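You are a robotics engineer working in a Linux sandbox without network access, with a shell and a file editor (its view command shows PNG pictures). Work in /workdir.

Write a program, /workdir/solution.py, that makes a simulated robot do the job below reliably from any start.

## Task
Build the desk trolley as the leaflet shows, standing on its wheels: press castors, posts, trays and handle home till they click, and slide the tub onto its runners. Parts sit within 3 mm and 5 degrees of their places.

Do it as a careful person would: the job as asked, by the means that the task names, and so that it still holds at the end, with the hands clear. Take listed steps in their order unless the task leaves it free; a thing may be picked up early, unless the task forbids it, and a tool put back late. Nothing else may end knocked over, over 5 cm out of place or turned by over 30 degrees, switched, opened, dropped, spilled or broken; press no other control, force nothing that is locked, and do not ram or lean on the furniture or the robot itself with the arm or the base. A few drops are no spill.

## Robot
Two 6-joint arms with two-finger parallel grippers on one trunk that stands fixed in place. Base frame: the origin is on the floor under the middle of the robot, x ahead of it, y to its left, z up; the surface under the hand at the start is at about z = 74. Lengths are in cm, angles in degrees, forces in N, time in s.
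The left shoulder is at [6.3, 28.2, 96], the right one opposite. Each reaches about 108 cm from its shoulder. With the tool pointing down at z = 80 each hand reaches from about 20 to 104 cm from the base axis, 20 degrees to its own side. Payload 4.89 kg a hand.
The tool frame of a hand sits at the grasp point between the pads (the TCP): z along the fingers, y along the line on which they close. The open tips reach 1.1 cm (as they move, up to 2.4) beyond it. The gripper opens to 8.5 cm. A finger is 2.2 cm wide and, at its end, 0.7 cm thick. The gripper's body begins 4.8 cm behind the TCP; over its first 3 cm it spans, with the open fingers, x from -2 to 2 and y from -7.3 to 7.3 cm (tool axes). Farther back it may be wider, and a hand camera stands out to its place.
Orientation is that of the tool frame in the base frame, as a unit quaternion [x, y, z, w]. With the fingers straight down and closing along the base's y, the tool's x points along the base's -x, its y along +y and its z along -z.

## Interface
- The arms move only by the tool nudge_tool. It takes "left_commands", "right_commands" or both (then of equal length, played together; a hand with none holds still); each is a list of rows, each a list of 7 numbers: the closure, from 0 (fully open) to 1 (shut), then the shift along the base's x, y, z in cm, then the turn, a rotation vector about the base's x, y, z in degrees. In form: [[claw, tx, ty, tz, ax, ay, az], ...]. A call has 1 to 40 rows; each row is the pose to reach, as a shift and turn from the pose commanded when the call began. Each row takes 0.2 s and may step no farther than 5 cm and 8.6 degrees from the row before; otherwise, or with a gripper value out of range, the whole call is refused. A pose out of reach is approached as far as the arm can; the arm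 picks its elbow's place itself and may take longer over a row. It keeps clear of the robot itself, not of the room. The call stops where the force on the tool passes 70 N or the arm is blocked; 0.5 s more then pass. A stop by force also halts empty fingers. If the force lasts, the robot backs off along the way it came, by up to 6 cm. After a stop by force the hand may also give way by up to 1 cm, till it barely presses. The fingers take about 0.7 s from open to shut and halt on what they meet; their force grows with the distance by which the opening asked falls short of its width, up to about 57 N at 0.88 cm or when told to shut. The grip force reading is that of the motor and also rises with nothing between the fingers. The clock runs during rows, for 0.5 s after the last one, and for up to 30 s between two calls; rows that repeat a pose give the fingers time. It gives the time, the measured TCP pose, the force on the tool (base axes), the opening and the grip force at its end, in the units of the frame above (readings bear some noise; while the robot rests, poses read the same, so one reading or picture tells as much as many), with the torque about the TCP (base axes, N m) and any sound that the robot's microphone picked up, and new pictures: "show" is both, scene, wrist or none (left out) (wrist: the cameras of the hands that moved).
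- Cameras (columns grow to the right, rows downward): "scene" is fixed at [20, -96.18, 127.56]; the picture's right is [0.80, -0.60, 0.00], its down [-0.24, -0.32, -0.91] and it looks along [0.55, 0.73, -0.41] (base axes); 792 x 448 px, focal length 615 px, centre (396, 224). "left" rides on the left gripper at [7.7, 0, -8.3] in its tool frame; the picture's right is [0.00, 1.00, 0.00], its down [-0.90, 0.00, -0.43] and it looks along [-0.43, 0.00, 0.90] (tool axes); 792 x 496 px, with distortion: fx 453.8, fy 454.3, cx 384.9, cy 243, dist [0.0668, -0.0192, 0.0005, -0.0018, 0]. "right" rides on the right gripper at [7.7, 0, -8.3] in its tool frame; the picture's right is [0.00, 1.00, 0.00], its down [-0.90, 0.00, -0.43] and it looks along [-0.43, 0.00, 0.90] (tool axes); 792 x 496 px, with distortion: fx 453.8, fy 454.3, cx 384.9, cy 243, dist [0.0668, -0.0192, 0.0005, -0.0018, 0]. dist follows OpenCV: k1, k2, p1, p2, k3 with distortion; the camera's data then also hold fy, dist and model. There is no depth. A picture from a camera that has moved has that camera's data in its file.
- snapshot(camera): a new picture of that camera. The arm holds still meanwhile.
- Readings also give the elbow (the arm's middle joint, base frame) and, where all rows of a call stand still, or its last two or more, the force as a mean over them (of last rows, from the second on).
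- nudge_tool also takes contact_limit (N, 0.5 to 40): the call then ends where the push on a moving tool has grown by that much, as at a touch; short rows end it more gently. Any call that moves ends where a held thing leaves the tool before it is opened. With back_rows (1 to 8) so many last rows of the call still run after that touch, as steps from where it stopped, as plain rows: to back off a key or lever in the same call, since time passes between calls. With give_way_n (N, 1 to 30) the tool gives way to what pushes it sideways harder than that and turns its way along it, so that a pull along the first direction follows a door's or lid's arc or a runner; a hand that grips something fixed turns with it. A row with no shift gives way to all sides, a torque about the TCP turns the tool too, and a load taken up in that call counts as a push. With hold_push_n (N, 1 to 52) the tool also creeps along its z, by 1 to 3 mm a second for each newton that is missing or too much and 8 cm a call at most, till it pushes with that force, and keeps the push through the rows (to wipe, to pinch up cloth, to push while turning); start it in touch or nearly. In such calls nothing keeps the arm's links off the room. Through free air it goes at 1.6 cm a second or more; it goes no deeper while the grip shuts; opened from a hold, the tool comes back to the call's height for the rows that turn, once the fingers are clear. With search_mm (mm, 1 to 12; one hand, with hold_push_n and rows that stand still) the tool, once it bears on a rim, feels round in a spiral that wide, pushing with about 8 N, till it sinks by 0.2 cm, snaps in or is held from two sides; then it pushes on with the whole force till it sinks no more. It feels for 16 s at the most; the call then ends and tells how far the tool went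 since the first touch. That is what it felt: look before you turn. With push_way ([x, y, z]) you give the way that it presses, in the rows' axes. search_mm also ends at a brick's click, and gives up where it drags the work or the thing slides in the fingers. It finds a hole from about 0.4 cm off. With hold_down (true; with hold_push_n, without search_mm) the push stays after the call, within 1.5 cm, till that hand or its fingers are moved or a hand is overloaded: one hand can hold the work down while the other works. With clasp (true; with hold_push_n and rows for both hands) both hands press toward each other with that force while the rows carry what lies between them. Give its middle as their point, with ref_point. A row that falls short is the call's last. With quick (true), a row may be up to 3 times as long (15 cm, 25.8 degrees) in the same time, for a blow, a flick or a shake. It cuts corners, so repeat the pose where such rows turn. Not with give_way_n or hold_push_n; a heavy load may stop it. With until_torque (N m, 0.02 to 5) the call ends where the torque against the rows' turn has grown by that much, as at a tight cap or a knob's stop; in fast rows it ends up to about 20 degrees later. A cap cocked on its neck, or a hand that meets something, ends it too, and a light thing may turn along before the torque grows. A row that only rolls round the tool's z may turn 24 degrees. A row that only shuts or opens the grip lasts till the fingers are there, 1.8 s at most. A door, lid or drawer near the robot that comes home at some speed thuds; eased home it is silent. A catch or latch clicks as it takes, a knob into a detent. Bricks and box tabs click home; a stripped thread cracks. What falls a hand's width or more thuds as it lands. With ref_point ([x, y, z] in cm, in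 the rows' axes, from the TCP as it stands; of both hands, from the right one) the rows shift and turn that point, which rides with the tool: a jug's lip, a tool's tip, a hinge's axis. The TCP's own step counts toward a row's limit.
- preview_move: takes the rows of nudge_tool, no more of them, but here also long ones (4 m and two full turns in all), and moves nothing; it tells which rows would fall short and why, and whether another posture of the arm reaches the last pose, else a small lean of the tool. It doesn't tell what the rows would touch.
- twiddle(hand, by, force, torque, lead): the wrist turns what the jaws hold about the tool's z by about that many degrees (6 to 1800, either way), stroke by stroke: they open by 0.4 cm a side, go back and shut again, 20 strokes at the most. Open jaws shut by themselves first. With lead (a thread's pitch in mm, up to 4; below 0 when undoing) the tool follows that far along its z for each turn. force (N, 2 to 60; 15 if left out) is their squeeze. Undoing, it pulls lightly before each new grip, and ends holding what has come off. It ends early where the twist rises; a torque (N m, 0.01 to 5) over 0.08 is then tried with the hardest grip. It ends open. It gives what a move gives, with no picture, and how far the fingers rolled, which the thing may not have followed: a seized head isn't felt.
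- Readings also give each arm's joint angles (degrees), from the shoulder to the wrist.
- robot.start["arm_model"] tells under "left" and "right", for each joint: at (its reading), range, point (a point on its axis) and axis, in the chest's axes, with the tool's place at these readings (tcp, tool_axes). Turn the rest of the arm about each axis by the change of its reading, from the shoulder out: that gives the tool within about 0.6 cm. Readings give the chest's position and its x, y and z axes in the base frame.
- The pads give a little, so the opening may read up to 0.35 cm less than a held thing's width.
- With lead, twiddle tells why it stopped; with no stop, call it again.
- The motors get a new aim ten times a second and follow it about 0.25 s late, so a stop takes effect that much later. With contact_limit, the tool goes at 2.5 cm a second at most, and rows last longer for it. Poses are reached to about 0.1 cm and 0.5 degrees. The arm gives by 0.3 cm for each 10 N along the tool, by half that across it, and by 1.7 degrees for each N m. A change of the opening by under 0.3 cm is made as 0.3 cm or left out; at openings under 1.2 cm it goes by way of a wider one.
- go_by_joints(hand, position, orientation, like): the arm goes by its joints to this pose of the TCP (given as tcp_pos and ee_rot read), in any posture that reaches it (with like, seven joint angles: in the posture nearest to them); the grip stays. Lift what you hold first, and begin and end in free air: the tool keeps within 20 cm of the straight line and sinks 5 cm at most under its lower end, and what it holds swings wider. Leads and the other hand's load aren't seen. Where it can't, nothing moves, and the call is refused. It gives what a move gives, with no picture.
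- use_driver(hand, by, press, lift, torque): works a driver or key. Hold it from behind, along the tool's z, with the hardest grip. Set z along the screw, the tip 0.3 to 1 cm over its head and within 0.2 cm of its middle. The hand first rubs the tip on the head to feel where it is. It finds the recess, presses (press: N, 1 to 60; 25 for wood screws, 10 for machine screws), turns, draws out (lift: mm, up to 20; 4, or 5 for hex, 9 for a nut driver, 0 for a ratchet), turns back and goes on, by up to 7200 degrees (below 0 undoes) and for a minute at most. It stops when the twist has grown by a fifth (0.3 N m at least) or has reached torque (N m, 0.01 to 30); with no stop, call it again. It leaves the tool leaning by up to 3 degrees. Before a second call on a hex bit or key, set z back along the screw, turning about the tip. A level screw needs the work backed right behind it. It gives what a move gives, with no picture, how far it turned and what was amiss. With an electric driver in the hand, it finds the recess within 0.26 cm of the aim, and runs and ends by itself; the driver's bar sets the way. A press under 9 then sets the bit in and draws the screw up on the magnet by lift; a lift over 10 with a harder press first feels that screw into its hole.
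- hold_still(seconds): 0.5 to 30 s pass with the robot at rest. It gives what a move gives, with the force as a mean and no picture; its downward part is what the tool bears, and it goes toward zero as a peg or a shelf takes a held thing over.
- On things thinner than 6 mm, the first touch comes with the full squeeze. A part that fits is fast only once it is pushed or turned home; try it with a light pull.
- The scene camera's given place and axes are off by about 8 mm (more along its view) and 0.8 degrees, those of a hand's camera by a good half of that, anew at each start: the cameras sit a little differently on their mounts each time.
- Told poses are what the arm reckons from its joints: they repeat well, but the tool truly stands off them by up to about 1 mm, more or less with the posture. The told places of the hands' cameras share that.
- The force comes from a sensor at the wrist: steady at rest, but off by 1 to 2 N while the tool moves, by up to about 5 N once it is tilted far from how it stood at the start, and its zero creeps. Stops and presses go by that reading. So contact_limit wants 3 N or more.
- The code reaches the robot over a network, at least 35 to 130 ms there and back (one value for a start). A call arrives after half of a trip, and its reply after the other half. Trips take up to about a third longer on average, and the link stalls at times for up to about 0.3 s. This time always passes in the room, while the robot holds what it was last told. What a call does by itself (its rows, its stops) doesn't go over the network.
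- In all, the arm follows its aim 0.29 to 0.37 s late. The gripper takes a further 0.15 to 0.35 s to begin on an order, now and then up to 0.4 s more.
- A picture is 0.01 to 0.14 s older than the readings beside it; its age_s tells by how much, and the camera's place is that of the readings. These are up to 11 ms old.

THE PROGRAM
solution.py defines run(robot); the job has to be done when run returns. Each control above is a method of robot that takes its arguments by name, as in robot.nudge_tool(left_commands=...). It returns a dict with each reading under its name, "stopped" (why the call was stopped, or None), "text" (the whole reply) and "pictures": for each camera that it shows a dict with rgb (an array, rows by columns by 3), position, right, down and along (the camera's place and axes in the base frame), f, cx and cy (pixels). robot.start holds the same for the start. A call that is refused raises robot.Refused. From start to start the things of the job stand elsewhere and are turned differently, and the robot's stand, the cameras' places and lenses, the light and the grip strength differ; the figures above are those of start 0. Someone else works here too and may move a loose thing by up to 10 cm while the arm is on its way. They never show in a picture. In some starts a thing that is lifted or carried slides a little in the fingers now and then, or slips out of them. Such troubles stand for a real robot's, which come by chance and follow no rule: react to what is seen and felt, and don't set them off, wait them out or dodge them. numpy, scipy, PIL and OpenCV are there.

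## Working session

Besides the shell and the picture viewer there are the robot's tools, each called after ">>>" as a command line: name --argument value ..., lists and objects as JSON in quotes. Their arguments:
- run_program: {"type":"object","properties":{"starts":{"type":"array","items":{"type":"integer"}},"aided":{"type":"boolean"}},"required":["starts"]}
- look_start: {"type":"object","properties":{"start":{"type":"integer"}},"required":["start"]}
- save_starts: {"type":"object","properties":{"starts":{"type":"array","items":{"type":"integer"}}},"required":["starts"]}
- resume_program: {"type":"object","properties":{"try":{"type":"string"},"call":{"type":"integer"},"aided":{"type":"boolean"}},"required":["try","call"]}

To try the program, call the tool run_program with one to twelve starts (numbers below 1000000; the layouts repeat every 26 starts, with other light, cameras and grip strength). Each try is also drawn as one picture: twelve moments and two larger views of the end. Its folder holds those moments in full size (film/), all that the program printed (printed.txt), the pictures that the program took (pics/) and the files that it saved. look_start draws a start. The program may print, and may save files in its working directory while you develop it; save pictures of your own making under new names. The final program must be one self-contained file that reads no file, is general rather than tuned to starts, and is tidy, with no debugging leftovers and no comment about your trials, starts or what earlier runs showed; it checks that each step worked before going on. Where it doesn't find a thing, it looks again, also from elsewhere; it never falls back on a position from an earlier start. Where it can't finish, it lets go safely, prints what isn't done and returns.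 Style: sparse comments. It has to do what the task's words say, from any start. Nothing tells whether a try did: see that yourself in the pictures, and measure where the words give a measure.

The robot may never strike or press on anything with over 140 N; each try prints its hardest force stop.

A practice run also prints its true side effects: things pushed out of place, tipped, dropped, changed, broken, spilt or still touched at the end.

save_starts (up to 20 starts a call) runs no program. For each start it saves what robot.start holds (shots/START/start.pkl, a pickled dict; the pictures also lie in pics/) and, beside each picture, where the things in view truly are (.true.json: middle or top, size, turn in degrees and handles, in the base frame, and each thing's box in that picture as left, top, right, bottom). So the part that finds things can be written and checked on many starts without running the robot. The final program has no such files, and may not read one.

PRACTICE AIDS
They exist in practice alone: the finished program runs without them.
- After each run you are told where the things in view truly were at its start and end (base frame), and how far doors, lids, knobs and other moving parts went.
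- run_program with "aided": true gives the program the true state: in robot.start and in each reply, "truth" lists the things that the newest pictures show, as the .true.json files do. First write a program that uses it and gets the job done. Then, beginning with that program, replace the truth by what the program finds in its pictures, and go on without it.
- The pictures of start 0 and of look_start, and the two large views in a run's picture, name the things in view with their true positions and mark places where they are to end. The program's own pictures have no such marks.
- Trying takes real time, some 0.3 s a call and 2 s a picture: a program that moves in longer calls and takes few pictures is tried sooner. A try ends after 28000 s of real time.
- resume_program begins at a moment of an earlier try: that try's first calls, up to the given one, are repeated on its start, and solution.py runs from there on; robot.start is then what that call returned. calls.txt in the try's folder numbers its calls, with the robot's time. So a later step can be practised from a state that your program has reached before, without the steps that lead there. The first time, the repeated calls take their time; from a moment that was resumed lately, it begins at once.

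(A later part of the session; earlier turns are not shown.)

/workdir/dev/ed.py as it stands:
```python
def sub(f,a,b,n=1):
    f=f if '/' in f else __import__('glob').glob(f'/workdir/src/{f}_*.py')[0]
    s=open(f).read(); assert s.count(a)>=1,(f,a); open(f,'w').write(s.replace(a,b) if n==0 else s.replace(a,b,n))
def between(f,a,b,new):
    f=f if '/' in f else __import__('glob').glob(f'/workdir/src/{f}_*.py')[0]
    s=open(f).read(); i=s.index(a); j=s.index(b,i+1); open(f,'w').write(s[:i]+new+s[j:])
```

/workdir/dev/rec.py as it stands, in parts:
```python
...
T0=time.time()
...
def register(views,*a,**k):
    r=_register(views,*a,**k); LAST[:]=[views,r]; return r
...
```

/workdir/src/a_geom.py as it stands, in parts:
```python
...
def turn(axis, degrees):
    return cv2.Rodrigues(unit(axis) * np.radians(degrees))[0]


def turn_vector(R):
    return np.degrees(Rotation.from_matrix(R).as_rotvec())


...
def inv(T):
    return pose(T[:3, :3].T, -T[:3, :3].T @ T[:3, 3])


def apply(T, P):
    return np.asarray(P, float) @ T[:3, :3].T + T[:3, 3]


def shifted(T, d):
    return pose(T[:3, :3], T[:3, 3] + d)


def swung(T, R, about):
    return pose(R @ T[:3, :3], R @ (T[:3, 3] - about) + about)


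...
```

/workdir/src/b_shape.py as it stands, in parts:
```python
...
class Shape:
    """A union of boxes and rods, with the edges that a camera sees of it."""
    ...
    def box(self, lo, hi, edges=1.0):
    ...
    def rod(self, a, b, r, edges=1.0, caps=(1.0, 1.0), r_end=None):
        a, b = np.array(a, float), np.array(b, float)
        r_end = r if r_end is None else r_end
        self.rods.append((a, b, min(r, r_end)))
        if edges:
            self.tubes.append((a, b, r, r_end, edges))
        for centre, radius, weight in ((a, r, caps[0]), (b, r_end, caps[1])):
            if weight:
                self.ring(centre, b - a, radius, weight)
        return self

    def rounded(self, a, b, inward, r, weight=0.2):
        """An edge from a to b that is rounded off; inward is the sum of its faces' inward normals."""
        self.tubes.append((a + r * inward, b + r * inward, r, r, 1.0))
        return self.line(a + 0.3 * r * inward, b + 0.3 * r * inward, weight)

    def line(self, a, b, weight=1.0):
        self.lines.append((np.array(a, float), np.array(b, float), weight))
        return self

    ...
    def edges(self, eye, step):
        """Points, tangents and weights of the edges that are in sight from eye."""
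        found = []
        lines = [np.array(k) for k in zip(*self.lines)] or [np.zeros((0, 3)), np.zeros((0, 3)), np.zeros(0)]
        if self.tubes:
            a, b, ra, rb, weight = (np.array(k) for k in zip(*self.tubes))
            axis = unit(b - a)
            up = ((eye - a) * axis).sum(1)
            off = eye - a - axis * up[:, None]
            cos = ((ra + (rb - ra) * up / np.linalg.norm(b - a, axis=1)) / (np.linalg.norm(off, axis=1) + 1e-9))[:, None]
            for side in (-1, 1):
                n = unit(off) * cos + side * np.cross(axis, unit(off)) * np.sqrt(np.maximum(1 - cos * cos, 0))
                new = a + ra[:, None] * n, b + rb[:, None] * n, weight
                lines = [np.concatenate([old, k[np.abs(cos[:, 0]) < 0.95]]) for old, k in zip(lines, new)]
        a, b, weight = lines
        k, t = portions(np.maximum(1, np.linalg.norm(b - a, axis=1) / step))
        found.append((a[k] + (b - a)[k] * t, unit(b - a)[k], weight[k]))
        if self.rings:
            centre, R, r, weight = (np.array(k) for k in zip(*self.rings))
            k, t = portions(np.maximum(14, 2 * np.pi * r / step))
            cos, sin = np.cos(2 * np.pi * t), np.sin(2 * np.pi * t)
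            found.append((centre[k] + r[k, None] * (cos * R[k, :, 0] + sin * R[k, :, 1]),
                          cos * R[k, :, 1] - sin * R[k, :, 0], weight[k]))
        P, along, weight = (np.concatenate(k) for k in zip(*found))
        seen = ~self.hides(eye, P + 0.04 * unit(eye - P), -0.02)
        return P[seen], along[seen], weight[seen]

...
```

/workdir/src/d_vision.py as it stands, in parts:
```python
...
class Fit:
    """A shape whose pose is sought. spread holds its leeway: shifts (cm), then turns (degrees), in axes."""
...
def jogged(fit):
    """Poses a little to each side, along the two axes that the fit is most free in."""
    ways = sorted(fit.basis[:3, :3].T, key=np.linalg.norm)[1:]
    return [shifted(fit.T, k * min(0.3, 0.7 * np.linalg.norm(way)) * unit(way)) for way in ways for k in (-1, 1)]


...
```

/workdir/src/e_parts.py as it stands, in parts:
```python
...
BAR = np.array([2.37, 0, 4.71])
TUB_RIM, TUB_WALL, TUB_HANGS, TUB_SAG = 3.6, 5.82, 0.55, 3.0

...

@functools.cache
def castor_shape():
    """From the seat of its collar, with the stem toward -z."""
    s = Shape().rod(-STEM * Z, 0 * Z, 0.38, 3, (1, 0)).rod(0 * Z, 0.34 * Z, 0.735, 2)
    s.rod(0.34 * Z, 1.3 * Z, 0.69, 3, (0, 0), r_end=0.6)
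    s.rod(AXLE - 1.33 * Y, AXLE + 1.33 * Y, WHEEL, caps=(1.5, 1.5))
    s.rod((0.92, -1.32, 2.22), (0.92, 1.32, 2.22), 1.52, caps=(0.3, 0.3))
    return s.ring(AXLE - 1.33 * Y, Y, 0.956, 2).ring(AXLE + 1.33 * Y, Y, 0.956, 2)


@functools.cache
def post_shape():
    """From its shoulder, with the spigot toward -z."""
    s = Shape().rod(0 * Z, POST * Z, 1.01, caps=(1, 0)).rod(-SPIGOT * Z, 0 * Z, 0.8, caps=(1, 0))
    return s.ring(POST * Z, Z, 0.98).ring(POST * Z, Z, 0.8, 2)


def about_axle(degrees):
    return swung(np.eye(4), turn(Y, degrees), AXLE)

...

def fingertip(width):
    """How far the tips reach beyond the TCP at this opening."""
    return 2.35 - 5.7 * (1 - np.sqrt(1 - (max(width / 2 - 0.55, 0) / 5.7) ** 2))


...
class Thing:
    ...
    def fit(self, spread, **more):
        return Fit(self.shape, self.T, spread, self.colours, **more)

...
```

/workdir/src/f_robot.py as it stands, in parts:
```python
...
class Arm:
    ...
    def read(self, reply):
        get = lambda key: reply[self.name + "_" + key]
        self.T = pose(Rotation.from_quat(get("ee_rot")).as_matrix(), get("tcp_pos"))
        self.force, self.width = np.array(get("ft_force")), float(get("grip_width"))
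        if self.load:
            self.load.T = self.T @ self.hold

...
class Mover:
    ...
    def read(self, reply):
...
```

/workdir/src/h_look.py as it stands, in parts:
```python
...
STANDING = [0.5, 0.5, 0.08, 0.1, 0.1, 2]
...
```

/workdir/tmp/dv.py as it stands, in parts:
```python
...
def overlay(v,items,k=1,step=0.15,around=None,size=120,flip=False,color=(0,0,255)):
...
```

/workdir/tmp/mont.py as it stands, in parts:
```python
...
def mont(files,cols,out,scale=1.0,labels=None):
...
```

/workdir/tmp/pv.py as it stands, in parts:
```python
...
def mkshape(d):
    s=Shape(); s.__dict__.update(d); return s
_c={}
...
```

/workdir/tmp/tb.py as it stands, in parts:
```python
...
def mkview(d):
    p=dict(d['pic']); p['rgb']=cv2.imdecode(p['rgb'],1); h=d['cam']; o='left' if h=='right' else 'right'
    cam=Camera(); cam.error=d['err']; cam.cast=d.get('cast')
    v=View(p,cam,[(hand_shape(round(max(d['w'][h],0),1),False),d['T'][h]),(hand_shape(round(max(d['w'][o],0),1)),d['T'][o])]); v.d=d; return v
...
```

View /workdir/tmp/a.png

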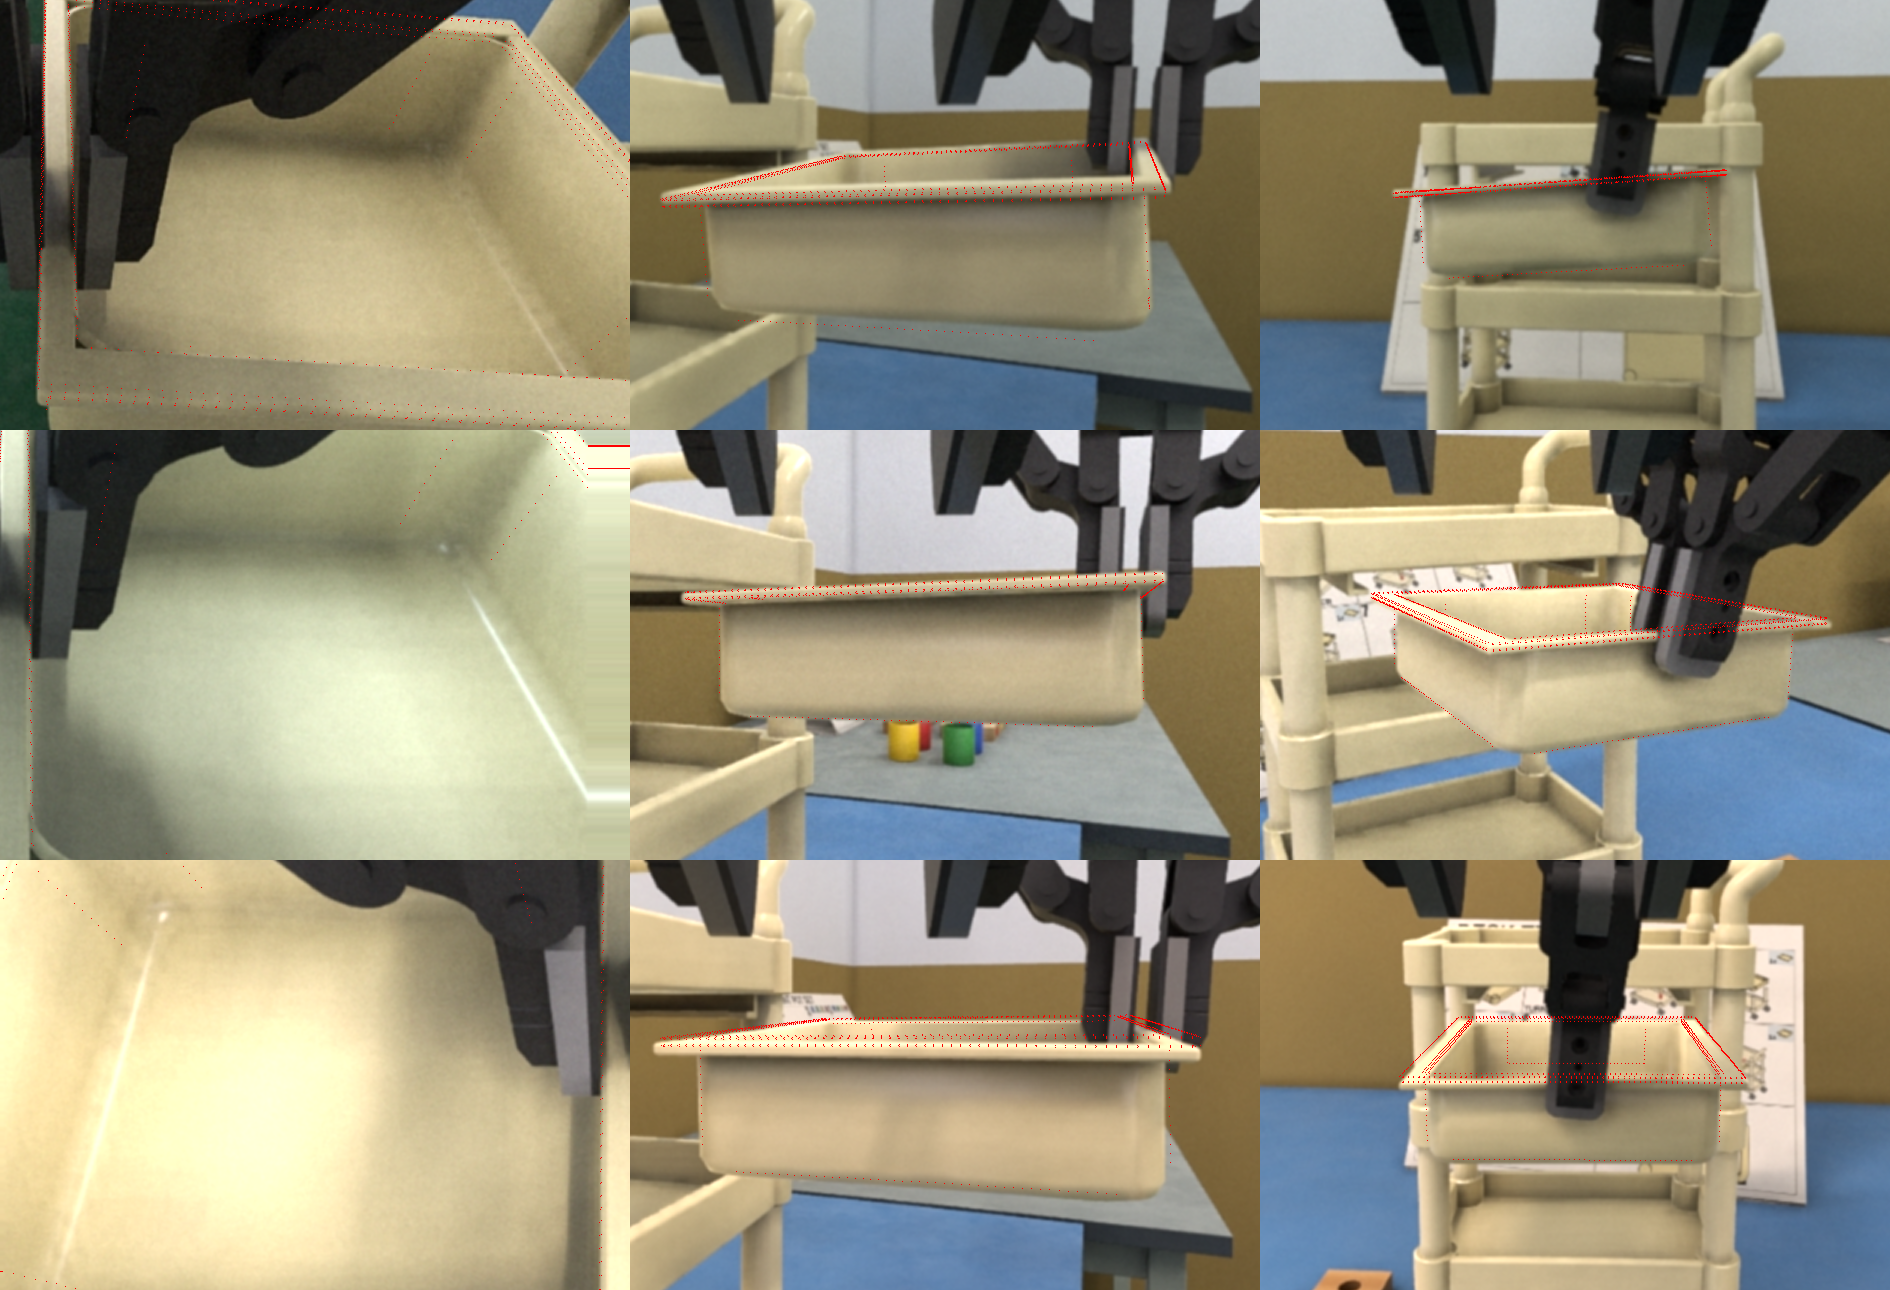

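```bash
cd /workdir; cp -r src /tmp/src_before; PYTHONPATH=dev python3 - <<'E'
from ed import *
sub('b',"self.tubes.append((a, b, r, r_end, edges))","self.tubes.append((a, b, r, r_end, edges, np.zeros(3)))")
between('b',"    def rounded(","    def line(",'''    def rounded(self, a, b, inward, r, weight=1.0, crease=0.2):
        """An edge from a to b that is rounded off; inward is the sum of its faces' inward normals."""
        self.tubes.append((a + r * inward, b + r * inward, r, r, weight, inward))
        return self.line(a + 0.3 * r * inward, b + 0.3 * r * inward, crease) if crease else self

''')
sub('b',"a, b, ra, rb, weight = (np.array(k) for k in zip(*self.tubes))","a, b, ra, rb, weight, inward = (np.array(k) for k in zip(*self.tubes))")
sub('b',"""                lines = [np.concatenate([old, k[np.abs(cos[:, 0]) < 0.95]]) for old, k in zip(lines, new)]""",
"""                outside = (np.abs(cos[:, 0]) < 0.95) & (((n + 0.47 * inward) * inward).sum(1) <= 0)
                lines = [np.concatenate([old, k[outside]]) for old, k in zip(lines, new)]""")
between('e',"@functools.cache\ndef tub_shape","def fingertip",'''@functools.cache
def tub_shape():
    """From the middle of its underside; the flanges toward +-x ride on the runners."""
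    s, top, under = Shape().box((-5.35, -5.3, 0.03), (5.35, 5.3, 0.5), 0), TUB_RIM * Z, (TUB_RIM - 0.23) * Z
    flange, mouth, body = np.array([(6.6, 6.2, 0), (5.69, 5.64, 0), (5.89, TUB_WALL, 0)])
    for k in (-1, 1):
        for out, along in ((k * X, Y), (k * Y, X)):
            s.box((flange - 0.03) * (out - along) + under + 0.02 * Z, mouth * out + (flange - 0.03) * along + top - 0.02 * Z, 0)
            s.box((body - 0.03) * out - (body - 1.0) * along + 0.5 * Z, mouth * out + (body - 1.0) * along + under, 0)
            for size, z, inward, r in ((flange, top, -Z - out, 0.08), (flange, under, Z - out, 0.08), (mouth, top, out - Z, 0.05)):
                s.rounded(size * (out - along) + z, size * (out + along) + z, inward, r, 1, 0)
            s.rounded(body * (out - 0.82 * along), body * (out + 0.82 * along), Z - out, 0.56, 2, 0)
        for out in np.array([(k, -1, 0), (k, 1, 0)]):
            s.rounded(body * out + 0.5 * Z, body * out + under, -out, 1.08, 3, 0)
            s.box((body - 1.2) * out + 0.3 * Z, (body - 0.36) * out + under, 0)
    return s


''')
sub('e',"3.6, 5.82, 0.55, 3.0","3.6, 5.84, 0.55, 3.0")
E
cd tmp; sed -i 's/def mkshape(d):\n//' pv.py; python3 - <<'E'
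s=open('pv.py').read()
s=s.replace("s=Shape(); s.__dict__.update(d); return s","s=Shape(); s.__dict__.update(d); s.tubes=[t if len(t)==6 else (*t,np.zeros(3)) for t in s.tubes]; return s")
open('pv.py','w').write(s)
E
cat > tb6.py <<'E'
from tb import *
C=pickle.load(open('tubcases.pkl','rb')); ims=[]; rng=np.random.default_rng(0)
def rocked(fit):
    P=apply(fit.T,fit.pivot)
    return jogged(fit)+[swung(fit.T,turn(ax,k),P) for ax in fit.T[:3,:2].T for k in (-2,2)]
tot=[]
for c in C:
    row=[]
    for j,ds in enumerate(c['ms'][:2]):
        A=ds[0]['T'][ds[0]['cam']]; T0=A@c['hold']; piv=apply(inv(c['hold']),1.2*Z)
        tr=[Tt for n,Tt in ds[0]['things'] if n=='base'][0]; sh=mkshape(c['shape']); res=[]
        for n in range(4 if j==0 else 1):
            T=T0 if n==0 else shifted(swung(T0,turn(rng.normal(size=3),3),apply(T0,piv)),A[:3,:3]@(rng.normal(size=3)*(.35,0,.35)))
            vs=[mkview(d) for d in ds]
            f=Fit(tub_shape(),T,[.3,.06,.3,2.5,4,1.5],axes=A[:3,:3],pivot=piv)
            f,g=register(vs,[f,Fit(sh,tr,STANDING)],[],1,rocked)
            res.append((f.score,f.T))
            if n==0 and j==0 and c['run'][9:] in sys.argv[1:]:
                for v in vs: ims.append(overlay(v,[(tub_shape(),f.T)],1.5,0.2,apply(T,2*Z),420,flip=True)[100:-100])
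        K=np.array([(x,y,3.6) for x in (-6,6) for y in (-6,6)])
        dev=[np.linalg.norm(apply(T,K)-apply(res[0][1],K),axis=1).max() for _,T in res[1:]]; tot+=dev
        D=inv(T0)@res[0][1]
        row.append('%s %s sc %s dev %s'%((apply(D,(0,0,3.6))-(0,0,3.6)).round(2),turn_vector(D[:3,:3]).round(1),np.round([s for s,_ in res],2),np.round(dev,2)))
    print(c['run'][4:],' | '.join(row))
print(np.mean(tot),np.sum(np.array(tot)>.15),len(tot))
if ims: mont(ims,3,'a.png',1)
E
time OMP_NUM_THREADS=1 python3 tb6.py 105 113 119; cat /tmp/d3.out
```

```text
start21 [-0.07 -0.09  0.16] [-0.8  1.3  0.3] sc [0.76 0.76 0.76 0.76] dev [0. 0. 0.]
start25 [-0.03 -0.   -0.07] [-1.6 -1.2  0.2] sc [0.73 0.73 0.74 0.73] dev [0.   0.01 0.  ] | [-0.06 -0.03 -0.01] [-1.9 -1.1  0.4] sc [0.65] dev []
start5 [ 0.05  0.02 -0.11] [ 0.6 -0.6  0.2] sc [0.68 0.5  0.59 0.58] dev [0.79 0.32 0.44] | [-0.08  0.04  0.15] [ 0.8 -0.5  0.2] sc [0.66] dev []
start8 [-0.11  0.03  0.26] [ 0.8  0.4 -0.1] sc [0.62 0.62 0.62 0.55] dev [0.01 0.04 1.17] | [-0.02 -0.01 -0.04] [ 1.4 -1.  -0.2] sc [0.76] dev []
start105 [-0.03 -0.02  0.11] [-2.5 -2.6  0.2] sc [0.63 0.46 0.63 0.41] dev [0.56 0.1  1.01] | [-0.02  0.01  0.02] [-2.1 -2.  -0.1] sc [0.71] dev []
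start107 [-0.01 -0.03  0.11] [-0.2 -0.4 -0.1] sc [0.67 0.66 0.67 0.66] dev [0.1  0.01 0.1 ] | [-0.01 -0.03 -0.01] [ 0.9 -0.3 -0.2] sc [0.7] dev []
start108 [-0.12 -0.06  0.13] [-0.1 -0.4  0.1] sc [0.67 0.67 0.68 0.67] dev [0.   0.19 0.  ] | [ 0.1  -0.04  0.11] [-1.3 -1.3  0. ] sc [0.67] dev []
start110 [ 0.1   0.09 -0.01] [ 0.1 -0.3  0.2] sc [0.64 0.62 0.48 0.63] dev [0.22 0.62 0.05] | [ 0.08  0.03 -0.03] [ 0.6 -0.   0.1] sc [0.69] dev []
start111 [0.03 0.01 0.11] [ 0.1 -0.1  0.1] sc [0.71 0.66 0.71 0.64] dev [0.04 0.   0.28]
start113 [0.05 0.1  0.12] [-0.1 -0.2  0.6] sc [0.76 0.77 0.75 0.75] dev [0.06 0.04 0.03] | [ 0.05  0.09 -0.01] [ 0.4 -0.2  0.5] sc [0.67] dev []
start114 [-0.19  0.04  0.05] [0.2 0.6 0.2] sc [0.69 0.54 0.63 0.54] dev [0.49 0.24 0.28] | [-0.16  0.01  0.05] [-0.9  0.2  0.1] sc [0.69] dev []
start118 [-0.05  0.04  0.24] [-0.4  0.2 -0.3] sc [0.69 0.68 0.62 0.69] dev [0.01 0.83 0.01] | [-0.03  0.03  0.03] [ 1.  -0.2 -0.4] sc [0.73] dev []
start119 [-0.03 -0.02  0.08] [-0.6 -0.1  0.2] sc [0.76 0.37 0.55 0.61] dev [1.65 0.92 0.69]
start123 [ 0.13 -0.01  0.1 ] [ 0.6 -0.7  0.1] sc [0.67 0.67 0.62 0.62] dev [0.01 0.27 0.1 ] | [0.1  0.01 0.05] [ 1.9 -1.   0.1] sc [0.69] dev []
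0.27887874529281353 18 42
1  caR caR caR caR tu+clr:hanR+put+dragLL<19,-11,-90> trL trR haL+pass haR pu 334 11s
0  caR caR caR caR tu+dragLL<19,-12,90> trL trR haR haR pu 311 12s
3  caR caR caR caR tu+clr:hanR+put+dragLL<19,-6,90> trL trR haR+pass haR pu 347 17s
2  caR caR caR caRx+putR tu+dragLR<19,-23,90> trL trR haR haR pu 327 18s
5  caR caR caR caR tu+clr:hanL+put+dragLL<19,-7,90> trL trR haL+pass haR pu 339 11s
4  caR caL caL caR tu+dragLL<19,-2,90> trL trR haL haR pu 297 15s
6  caR caR caR ca+room+dragR tu+clr:hanL+put+dragLL<19,-8,-90> trL trR haL+pass haR pu 348 14s
7  caR caR caLx+putRx(8s) ca+room+dragLx tu+dragLL<19,-6,90> trL trR haL+pass haR pu 363 35s
8  caR caR caR ca+room+dragR tu+dragLR<19,-21,90> trL trR haR haR pu 324 26s
10  caR caR caR ca+room+dragRx tu+dragLL<19,-5,90> trL trR haL haR pu 326 20s
9  caL caL caL caRx+putRx(9s) tu+clr:hanL+put+dragLL<19,-6,90> trL trR haL+pass haR pu 361 30s
11  caR caR caR caR tu+clr:hanL+put+dragLL<19,-6,90> trL trR haL+pass haR pu 333 12s
12  caR caR caR caR tu+dragLL<19,-7,90> trL trR haR haR pu 320 20s
13  caR caR caR caR tu+dragLR<19,-17,90> trL trR haR haR pu 317 22s
15  caR caR caR caLx tu+clr:hanL+put+dragLL<19,-11,90> trL trR haL+pass haR pu 342 16s
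14  caR caR caRx ca+room+dragRx tu+clr:hanR+put+dragLL<19,-15,-90> trL trR haL+pass haR pu 348 25s
16  caR caR caR caR tu+dragLL<19,-12,90> trL trR haL haR pu 310 12s
17  caR caL caR caRx tu+clr:hanL+put+dragLL<19,-2,90> trL trR haL+pass haR pu 328 16s
18  caR caR caR caR tu+clr:hanR+put+dragLL<19,-12,90> trL trR haR+pass haR pu 341 16s
20  caR caR caL caR tu+dragLL<19,-12,90> trL trR haL+pass haR pu 319 14s
19  caR caR caR ca+room+clr:tubR+putRx tu+dragLL<19,-11,90> trL trR haL+pass haR pu 338 20s
22  caR caR caL caR tu+dragLL<19,-17,90> trL trR haL haR pu 307 18s
21  caR caR caR caR tu+clr:hanL+put+dragLR<19,-21,90> trR trR haL+pass haR pu 335 20s
23  caR caR caR caR tu+clr:hanR+put+dragLR<19,-21,90> trL trR haR+pass+pass haR pu 348 14s
real	4m39.258s
user	3m8.102s
sys	0m1.243s
```

```bash
cd /workdir; tail -3 /tmp/d3.out; cat tmp/f3.py; cat tmp/f2.py | head -40; cat dev/rec.py
```

```text
23  caR caR caR caR tu+clr:hanR+put+dragLR<19,-21,90> trL trR haR+pass+pass haR pu 348 14s
25  caR caR caR caR tu+clr:hanL+put+dragLR<19,-16,90> trL trR haL+pass haR pu 344 14s
24  caR(9s) caRx(6s) caLx+putL(10s) caR tu+dragLL<19,1,90> trL trR haL haR pu 319 35s
from f2 import *
def swings(fit): return [fit.T@about_axle(a) for a in (-18,-12,-6,6,12,18)]
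def new(vs,fits,oth,sw,final=FINE):
    cams=[v.camera for v in vs]
    a=refit(vs,fits[0],oth+[(fits[1].shape,fits[1].T)],starts=swings if sw else jogged)
    b=refit(vs,fits[1],oth+[(a.shape,a.T)])
    f=[a.at(a.T),b.at(b.T)]
    adjust(vs,f,final,unpinned(vs[1:]),oth)
    for v,c in zip(vs,cams): v.camera=c
    return f
if __name__=='__main__':
    runs=sorted(os.path.basename(r) for r in glob.glob('/workdir/runs/047*')); part=int(sys.argv[1])
    E={'old':[],'new':[]}; TT={'old':0,'new':0}
    C=[c for k,c in enumerate(cases(runs)) if c[1]!='post' or k%3==0]
    for run,name,ns in C[part::2]:
        vs,mk,oth,rel=setup(run,name,ns); sw=name=='castor' and abs(vs[0].d['w'][vs[0].d['cam']]-2.7)<0.15
        res={}
        for m,f in (('old',lambda x: old(vs,x,oth)),('new',lambda x: new(vs,x,oth,sw))):
            r=np.random.default_rng(0); t=time.process_time(); res[m]=[f(mk(r)) for _ in range(3)]; TT[m]+=time.process_time()-t
        tot=lambda f: f[0].score+f[1].score
        best=max(res['old']+res['new'],key=tot)
        e=lambda f: np.linalg.norm((rel(f)-rel(best))[:,:2],axis=1).max()
        for m in res: E[m]+=[e(f) for f in res[m]]
        if max(map(e,res['new']))>0.06: print(run,name,ns,'best %.2f %.2f'%(best[0].score,best[1].score),*[(m,['%.2f/%.2f'%(e(f),tot(f)) for f in res[m]]) for m in res])
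    for m in E: print(m,len(E[m]),[(np.array(E[m])>x).sum() for x in (.03,.06,.12,.25)],'%.2f s'%(TT[m]/len(E[m])))
"""benchmark of measure fits"""
from pv import *
import re,time,pv
G=pv.__dict__
def cases(runs):
    for run in runs:
        for l in open(glob.glob(f'/workdir/runs/{run}/log.txt')[0]):
            m=re.search(r'measure -> (\w+).* pics \[(.*?)\] scores \[(.*?)\]',l)
            if m and ',' in m[3]: yield run,m[1],[int(k) for k in m[2].split(',')]
def setup(run,name,ns):
    vs=[view(run,n) for n in ns]; (s1,T1,_),(s2,T2,_)=vs[0].d['fits'][-2:]; d=vs[0].d
    tool=d['T'][d['cam']]
    cand=[(np.linalg.norm(T[:3,3]-T1[:3,3]),k) for k,(n,T) in enumerate(d['things']) if n==name]
    oth=[(SHAPES[n],T) for k,(n,T) in enumerate(d['things']) if n in SHAPES and k!=min(cand)[1]]
    sw=name=='castor' and abs(d['w'][d['cam']]-2.7)<0.15
    pivot=AXLE if sw else apply(inv(T1)@tool,1.2*Z)
    def mk(r=None):
        A,B=T1,T2
        if r:
            A=shifted(swung(A,cv2.Rodrigues(tool[:3,:3]@np.radians(r.normal(0,1,3)*(1,5 if sw else 1.5,0.5)))[0],apply(A,pivot)),tool[:3,:3]@(r.normal(0,1,3)*(.1,.02,.1)))
            B=shifted(swung(B,turn(Z,r.normal(0,.8)),B[:3,3]),r.normal(0,1,3)*(.25,.25,.03))
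        return [Fit(mkshape(s1),A,[0.3,0.06,0.3,2.5,8 if sw else 4,1.5],(BLACK,GREY) if name=='castor' else (CREAM,),axes=tool[:3,:3],pivot=pivot),Fit(mkshape(s2),B,STANDING)]
    P={'castor':[-STEM*Z],'post':[-SPIGOT*Z],'handle':[5.7*Y,-5.7*Y],'tub':[(6,6,3.5),(-6,-6,3.5)]}.get(name,CORNERS)
    rel=lambda f: apply(inv(f[1].T)@f[0].T,P)
    return vs,mk,oth,rel
def old(vs,fits,oth):
    cams=[v.camera for v in vs]
    adjust(vs,fits,COARSE,unpinned(vs[1:]),oth)
    for v,c in zip(vs,cams): v.camera=c
    return fits
if __name__=='__main__':
    runs=[os.path.basename(r) for r in glob.glob('/workdir/runs/'+sys.argv[1]+'*')]
    for run,name,ns in cases(sorted(runs)):
        vs,mk,oth,rel=setup(run,name,ns); r=np.random.default_rng(0)
        res=[old(vs,mk(r),oth) for _ in range(3)]
        cams=[v.camera for v in vs]
        more=[]
        for _ in range(5):
            f=mk(r); adjust(vs,f,((6,False),)+FINE,unpinned(vs[1:]),oth); more.append(f)
            for v,c in zip(vs,cams): v.camera=c
import pickle, time, traceback
MAXCALL=MAXSTEP=1e9; VERBOSE=JOINTS=0; SEEN=set(); PICS=[]; LOG=open('log.txt','w'); CALLS=[0]
def P4(T): return '(%.2f %.2f %.2f y%.1f t%.1f)'%(*T[:3,3],heading(T[:3,0]),angle(T[:3,2],Z))
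def log(*a): print(f'[{CALLS[0]} p{len(PICS)} {time.process_time():.0f}s]',*a,file=LOG,flush=True)
class Done(BaseException): pass
T0=time.time()
class Spy:
    def __init__(s,r): s.r=r; s.start=r.start; s.Refused=r.Refused
    def __getattr__(s,k):
        f=getattr(s.r,k)
        def g(**kw):
            if CALLS[0]>=MAXCALL: raise Done
            CALLS[0]+=1; r=f(**kw); s.last=r
            if VERBOSE and k!='snapshot': log(k,{a:(len(v),np.round(v[-1],1).tolist()) if 'comm' in a else v for a,v in kw.items()},r['text'][:VERBOSE].replace('\n',' | '))
            for h,sd in (('left',1),('right',-1)):
                if h+'_commands' in kw:
                    qr=np.delete(np.array(r[h+'_joint angles']),2); qm=joints(sd,[pose(Rotation.from_quat(r[h+'_ee_rot']).as_matrix(),r[h+'_tcp_pos'])])[0]
                    if np.abs(qr-qm).max()>6 or JOINTS: log('   JOINTS',h,qr.round(0),'model',qm.round(0),np.round(r[h+'_tcp_pos'],1),len(kw[h+'_commands']),'t',r['t'],r['text'].split('\n')[0][:150]*(not r['text'].startswith('t:')))
            if r.get('stopped'): h='left' if 'left_commands' in kw else 'right'; log('   STOP',r['stopped'].replace('stopped in ','').replace('the force on the tool changed by as much as was asked','touch')[:31],r[h+'_tcp_pos'],r[h+'_ft_force'])
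            for l in r['text'].split('\n')[:3]:
                if k=='nudge_tool' and not r.get('stopped') and not l.startswith(('t:','left_','right_','heard')) and l not in SEEN: SEEN.add(l); log('   TEXT',l[:200])
            for l in r['text'].split('\n'):
                if l.startswith('heard'): log('  ',l)
            return r
        return g
_look=Mover.look
def look(self,arm):
    v=_look(self,arm); p=dict(self.robot.last['pictures'][arm.name]); p['rgb']=cv2.imencode('.png',p['rgb'],[cv2.IMWRITE_PNG_COMPRESSION,1])[1]
    v.n=len(PICS)
    PICS.append(dict(pic=p,cam=arm.name,T={a.name:a.T for a in self.arms},w={a.name:a.width for a in self.arms},err=arm.camera.error,cast=arm.camera.cast,things=[(t.name,t.T) for t in self.things],wanted=dict(self.wanted),call=CALLS[0],fits=[])); return v
Mover.look=look
_adjust=adjust
def adjust(views,fits,*a,**k):
    r=_adjust(views,fits,*a,**k); LAST[:]=[views,fits]; return r
LAST=[]
_refit=refit; _register=register
def refit(views,*a,**k):
    r=_refit(views,*a,**k); LAST[:]=[views,[r]]; return r
def register(views,*a,**k):
    r=_register(views,*a,**k); LAST[:]=[views,r]; return r
def keep():
    for v in LAST[0]: PICS[v.n]['fits']+=[(f.shape.__dict__,f.T,f.score) for f in LAST[1]]
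    return 'pics',[v.n for v in LAST[0]],'scores',[round(float(f.score),2) for f in LAST[1]]
def show(x):
    if isinstance(x,Arm): return x.name
    if isinstance(x,Thing): return x.name+(P4(x.T) if x.T is not None else '')
    if isinstance(x,np.ndarray): return P4(x) if x.shape==(4,4) else str(x.round(2)) if x.size<5 else ''
    if isinstance(x,Grasp): return f'G(w{x.width:.1f} o{x.opening} c{x.cost:.2f})'
    if isinstance(x,Plan): return f'Plan({x.cost:.2f} {x.arm.name} {show(x.grasp)})'
    if isinstance(x,(str,int,bool,float,type(None),np.bool_)): return str(x)
    return ''
def traced(name,after=None,before=True):
    f=getattr(Builder,name)
    def g(self,*a,**k):
        if before: log(name,*map(show,a))
        try: r=f(self,*a,**k)
        except Trouble as t:
            if not getattr(t,'told',0): t.told=1; log('!!',name,t,*(keep() if LAST else ()))
            raise
        if after: log('  ',name,'->',*after(self,r,*a))
        return r
    setattr(Builder,name,g)
for n in 'mount_castor mount_post mount_tray mount_handle hang_tub push_tub turn_over carry_base drag_to_edge drag make_room clear_away recover put_aside hand_over steady poke set_down fetch persist'.split(): traced(n,before=n not in('fetch','persist'))
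traced('take_stock',lambda s,r,*a:[show(t) for t in s.things[2:] if t.name!='holder' and not (t.name=='post' and t.T[2,2]>0.99)]+[len(s.holders),len(s.parts('post'))],False)
traced('steady',lambda s,r,*a:[show(s.trolley),*keep()],False)
traced('inspect',lambda s,r,t:[show(t),*keep()],False)
traced('approach',lambda s,r,arm,t,g,sp:[arm.name,show(t),show(g),'tool',P4(arm.T),*keep()],False)
traced('close',lambda s,r,arm,*a:[arm.width],False)
traced('measure',lambda s,r,arm,*a:[show(arm.load),show(s.trolley),'hold',np.round(arm.hold[:3,3],2),'swing %.1f'%arm.swing if arm.grasp.swings else '',*keep()],False)
traced('check_seated',lambda s,r,arm,t,seat:[P4(inv(s.trolley.T@seat)@t.T),*keep()],False)
traced('locate_tub',lambda s,r,*a:[P4(inv(s.trolley.T@TUB_HOME)@s.tub.T),show(s.trolley),*keep()],False)
traced('locate_trolley',lambda s,r,*a:[show(s.trolley),*keep()],False)
traced('insert',lambda s,r,arm,*a:[(arm.T[:3,3]-r[:3,3]).round(2),(arm.force-s.unloaded).round(1),'tool',P4(arm.T)],False)
_follow=Builder.follow
def follow(self,arm,poses,**k):
    r=_follow(self,arm,poses,**k)
    if k.get('contact_limit')==20: log('   dip',(arm.T[:3,3]-poses[-1][:3,3]+(0,0,.3 if arm.load.name=='post' else .65)).round(2),(arm.force-self.unloaded).round(1))
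    return r
Builder.follow=follow
_relax=Builder.relax
def relax(self,arm):
    log('   relax',P4(arm.T),(arm.force-getattr(self,'unloaded',0)).round(1),self.snapped); _relax(self,arm)
Builder.relax=relax
_travel=Builder.travel
def travel(self,arm,goal,*a):
    A=arm.aim
    try: _travel(self,arm,goal,*a)
    except Trouble: log('   travel',arm.name,P4(A),'->',P4(goal),self.clearance(arm,[A,goal]).round(2),'other',P4(self.other(arm).T)); STATES['t%d'%CALLS[0]]=dump(self),goal; raise
    if apart(arm.T,goal)[0]>0.3 or apart(arm.T,goal)[1]>1.5: log('   SHORT',arm.name,P4(A),'->',P4(goal),'at',P4(arm.T),'other',P4(self.other(arm).T))
Builder.travel=travel
STATES={}; STEP=[0]; RESUME=None
def dump(s):
    return dict(more=dict(wheel_seats=list(s.wheel_seats),tub_off=s.tub_off),grasps=[a.grasp and a.grasp.__dict__.copy() for a in s.arms],step=STEP[0],wanted=dict(s.wanted),things=[{k:(dict(v.__dict__) if k=='shape' else v) for k,v in t.__dict__.items() if k!='crate'} for t in s.things],
                arms=[(a.camera.error,a.camera.cast,a.claw,a.T,a.width) for a in s.arms])
def restore(s,d):
    s.wanted=dict(d['wanted']); s.things=[]
    for t in d['things']:
        sh=Shape(); sh.__dict__.update(t['shape']); th=Thing(t['name'],sh); th.__dict__.update({k:v for k,v in t.items() if k!='shape'}); s.things.append(th)
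        if th.name in SHAPES: th.reshape(SHAPES[th.name])
    s.table,s.leaflet,s.trolley=s.things[:3]; s.holders=s.parts('holder'); s.__dict__.update(d.get('more',{})); s.tub=(s.parts('hanging tub') or [None])[0]
    for a,g in zip(s.arms,d.get('grasps',[])): a.grasp=g and Grasp(g['T'],g['width'],g['opening'])
    for a,(e,c,claw,T,w) in zip(s.arms,d['arms']): a.camera.error,a.camera.cast,a.claw,a.T,a.aim,a.width=e,c,claw,T,T,w
_persist=Builder.persist; _calibrate=Builder.calibrate; SKIP=[0]
def persist(self,step,*a):
    STEP[0]+=1
    if STEP[0]<SKIP[0]: return
    STATES[CALLS[0]]=dump(self); log('== step',STEP[0],'wall %.0f'%(time.time()-T0))
    if STEP[0]>MAXSTEP: raise Done
    return _persist(self,step,*a)
def calibrate(self):
    if not RESUME: return _calibrate(self)
    d=pickle.load(open(f'/workdir/runs/{RESUME[0]}/states.pkl','rb'))[RESUME[1]]; restore(self,d); SKIP[0]=d['step']; CALLS[0]=RESUME[1]
Builder.persist=persist; Builder.calibrate=calibrate
_run=run
def run(robot):
    if 'left_tcp_pos' not in robot.start: robot.start=robot.hold_still(seconds=0.5)
    try: _run(Spy(robot))
    except Done: pass
    except Exception: log(traceback.format_exc()); print(traceback.format_exc()[-600:])
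    finally: log('end'); pickle.dump(PICS,open('pics.pkl','wb')); pickle.dump(STATES,open('states.pkl','wb'))
```

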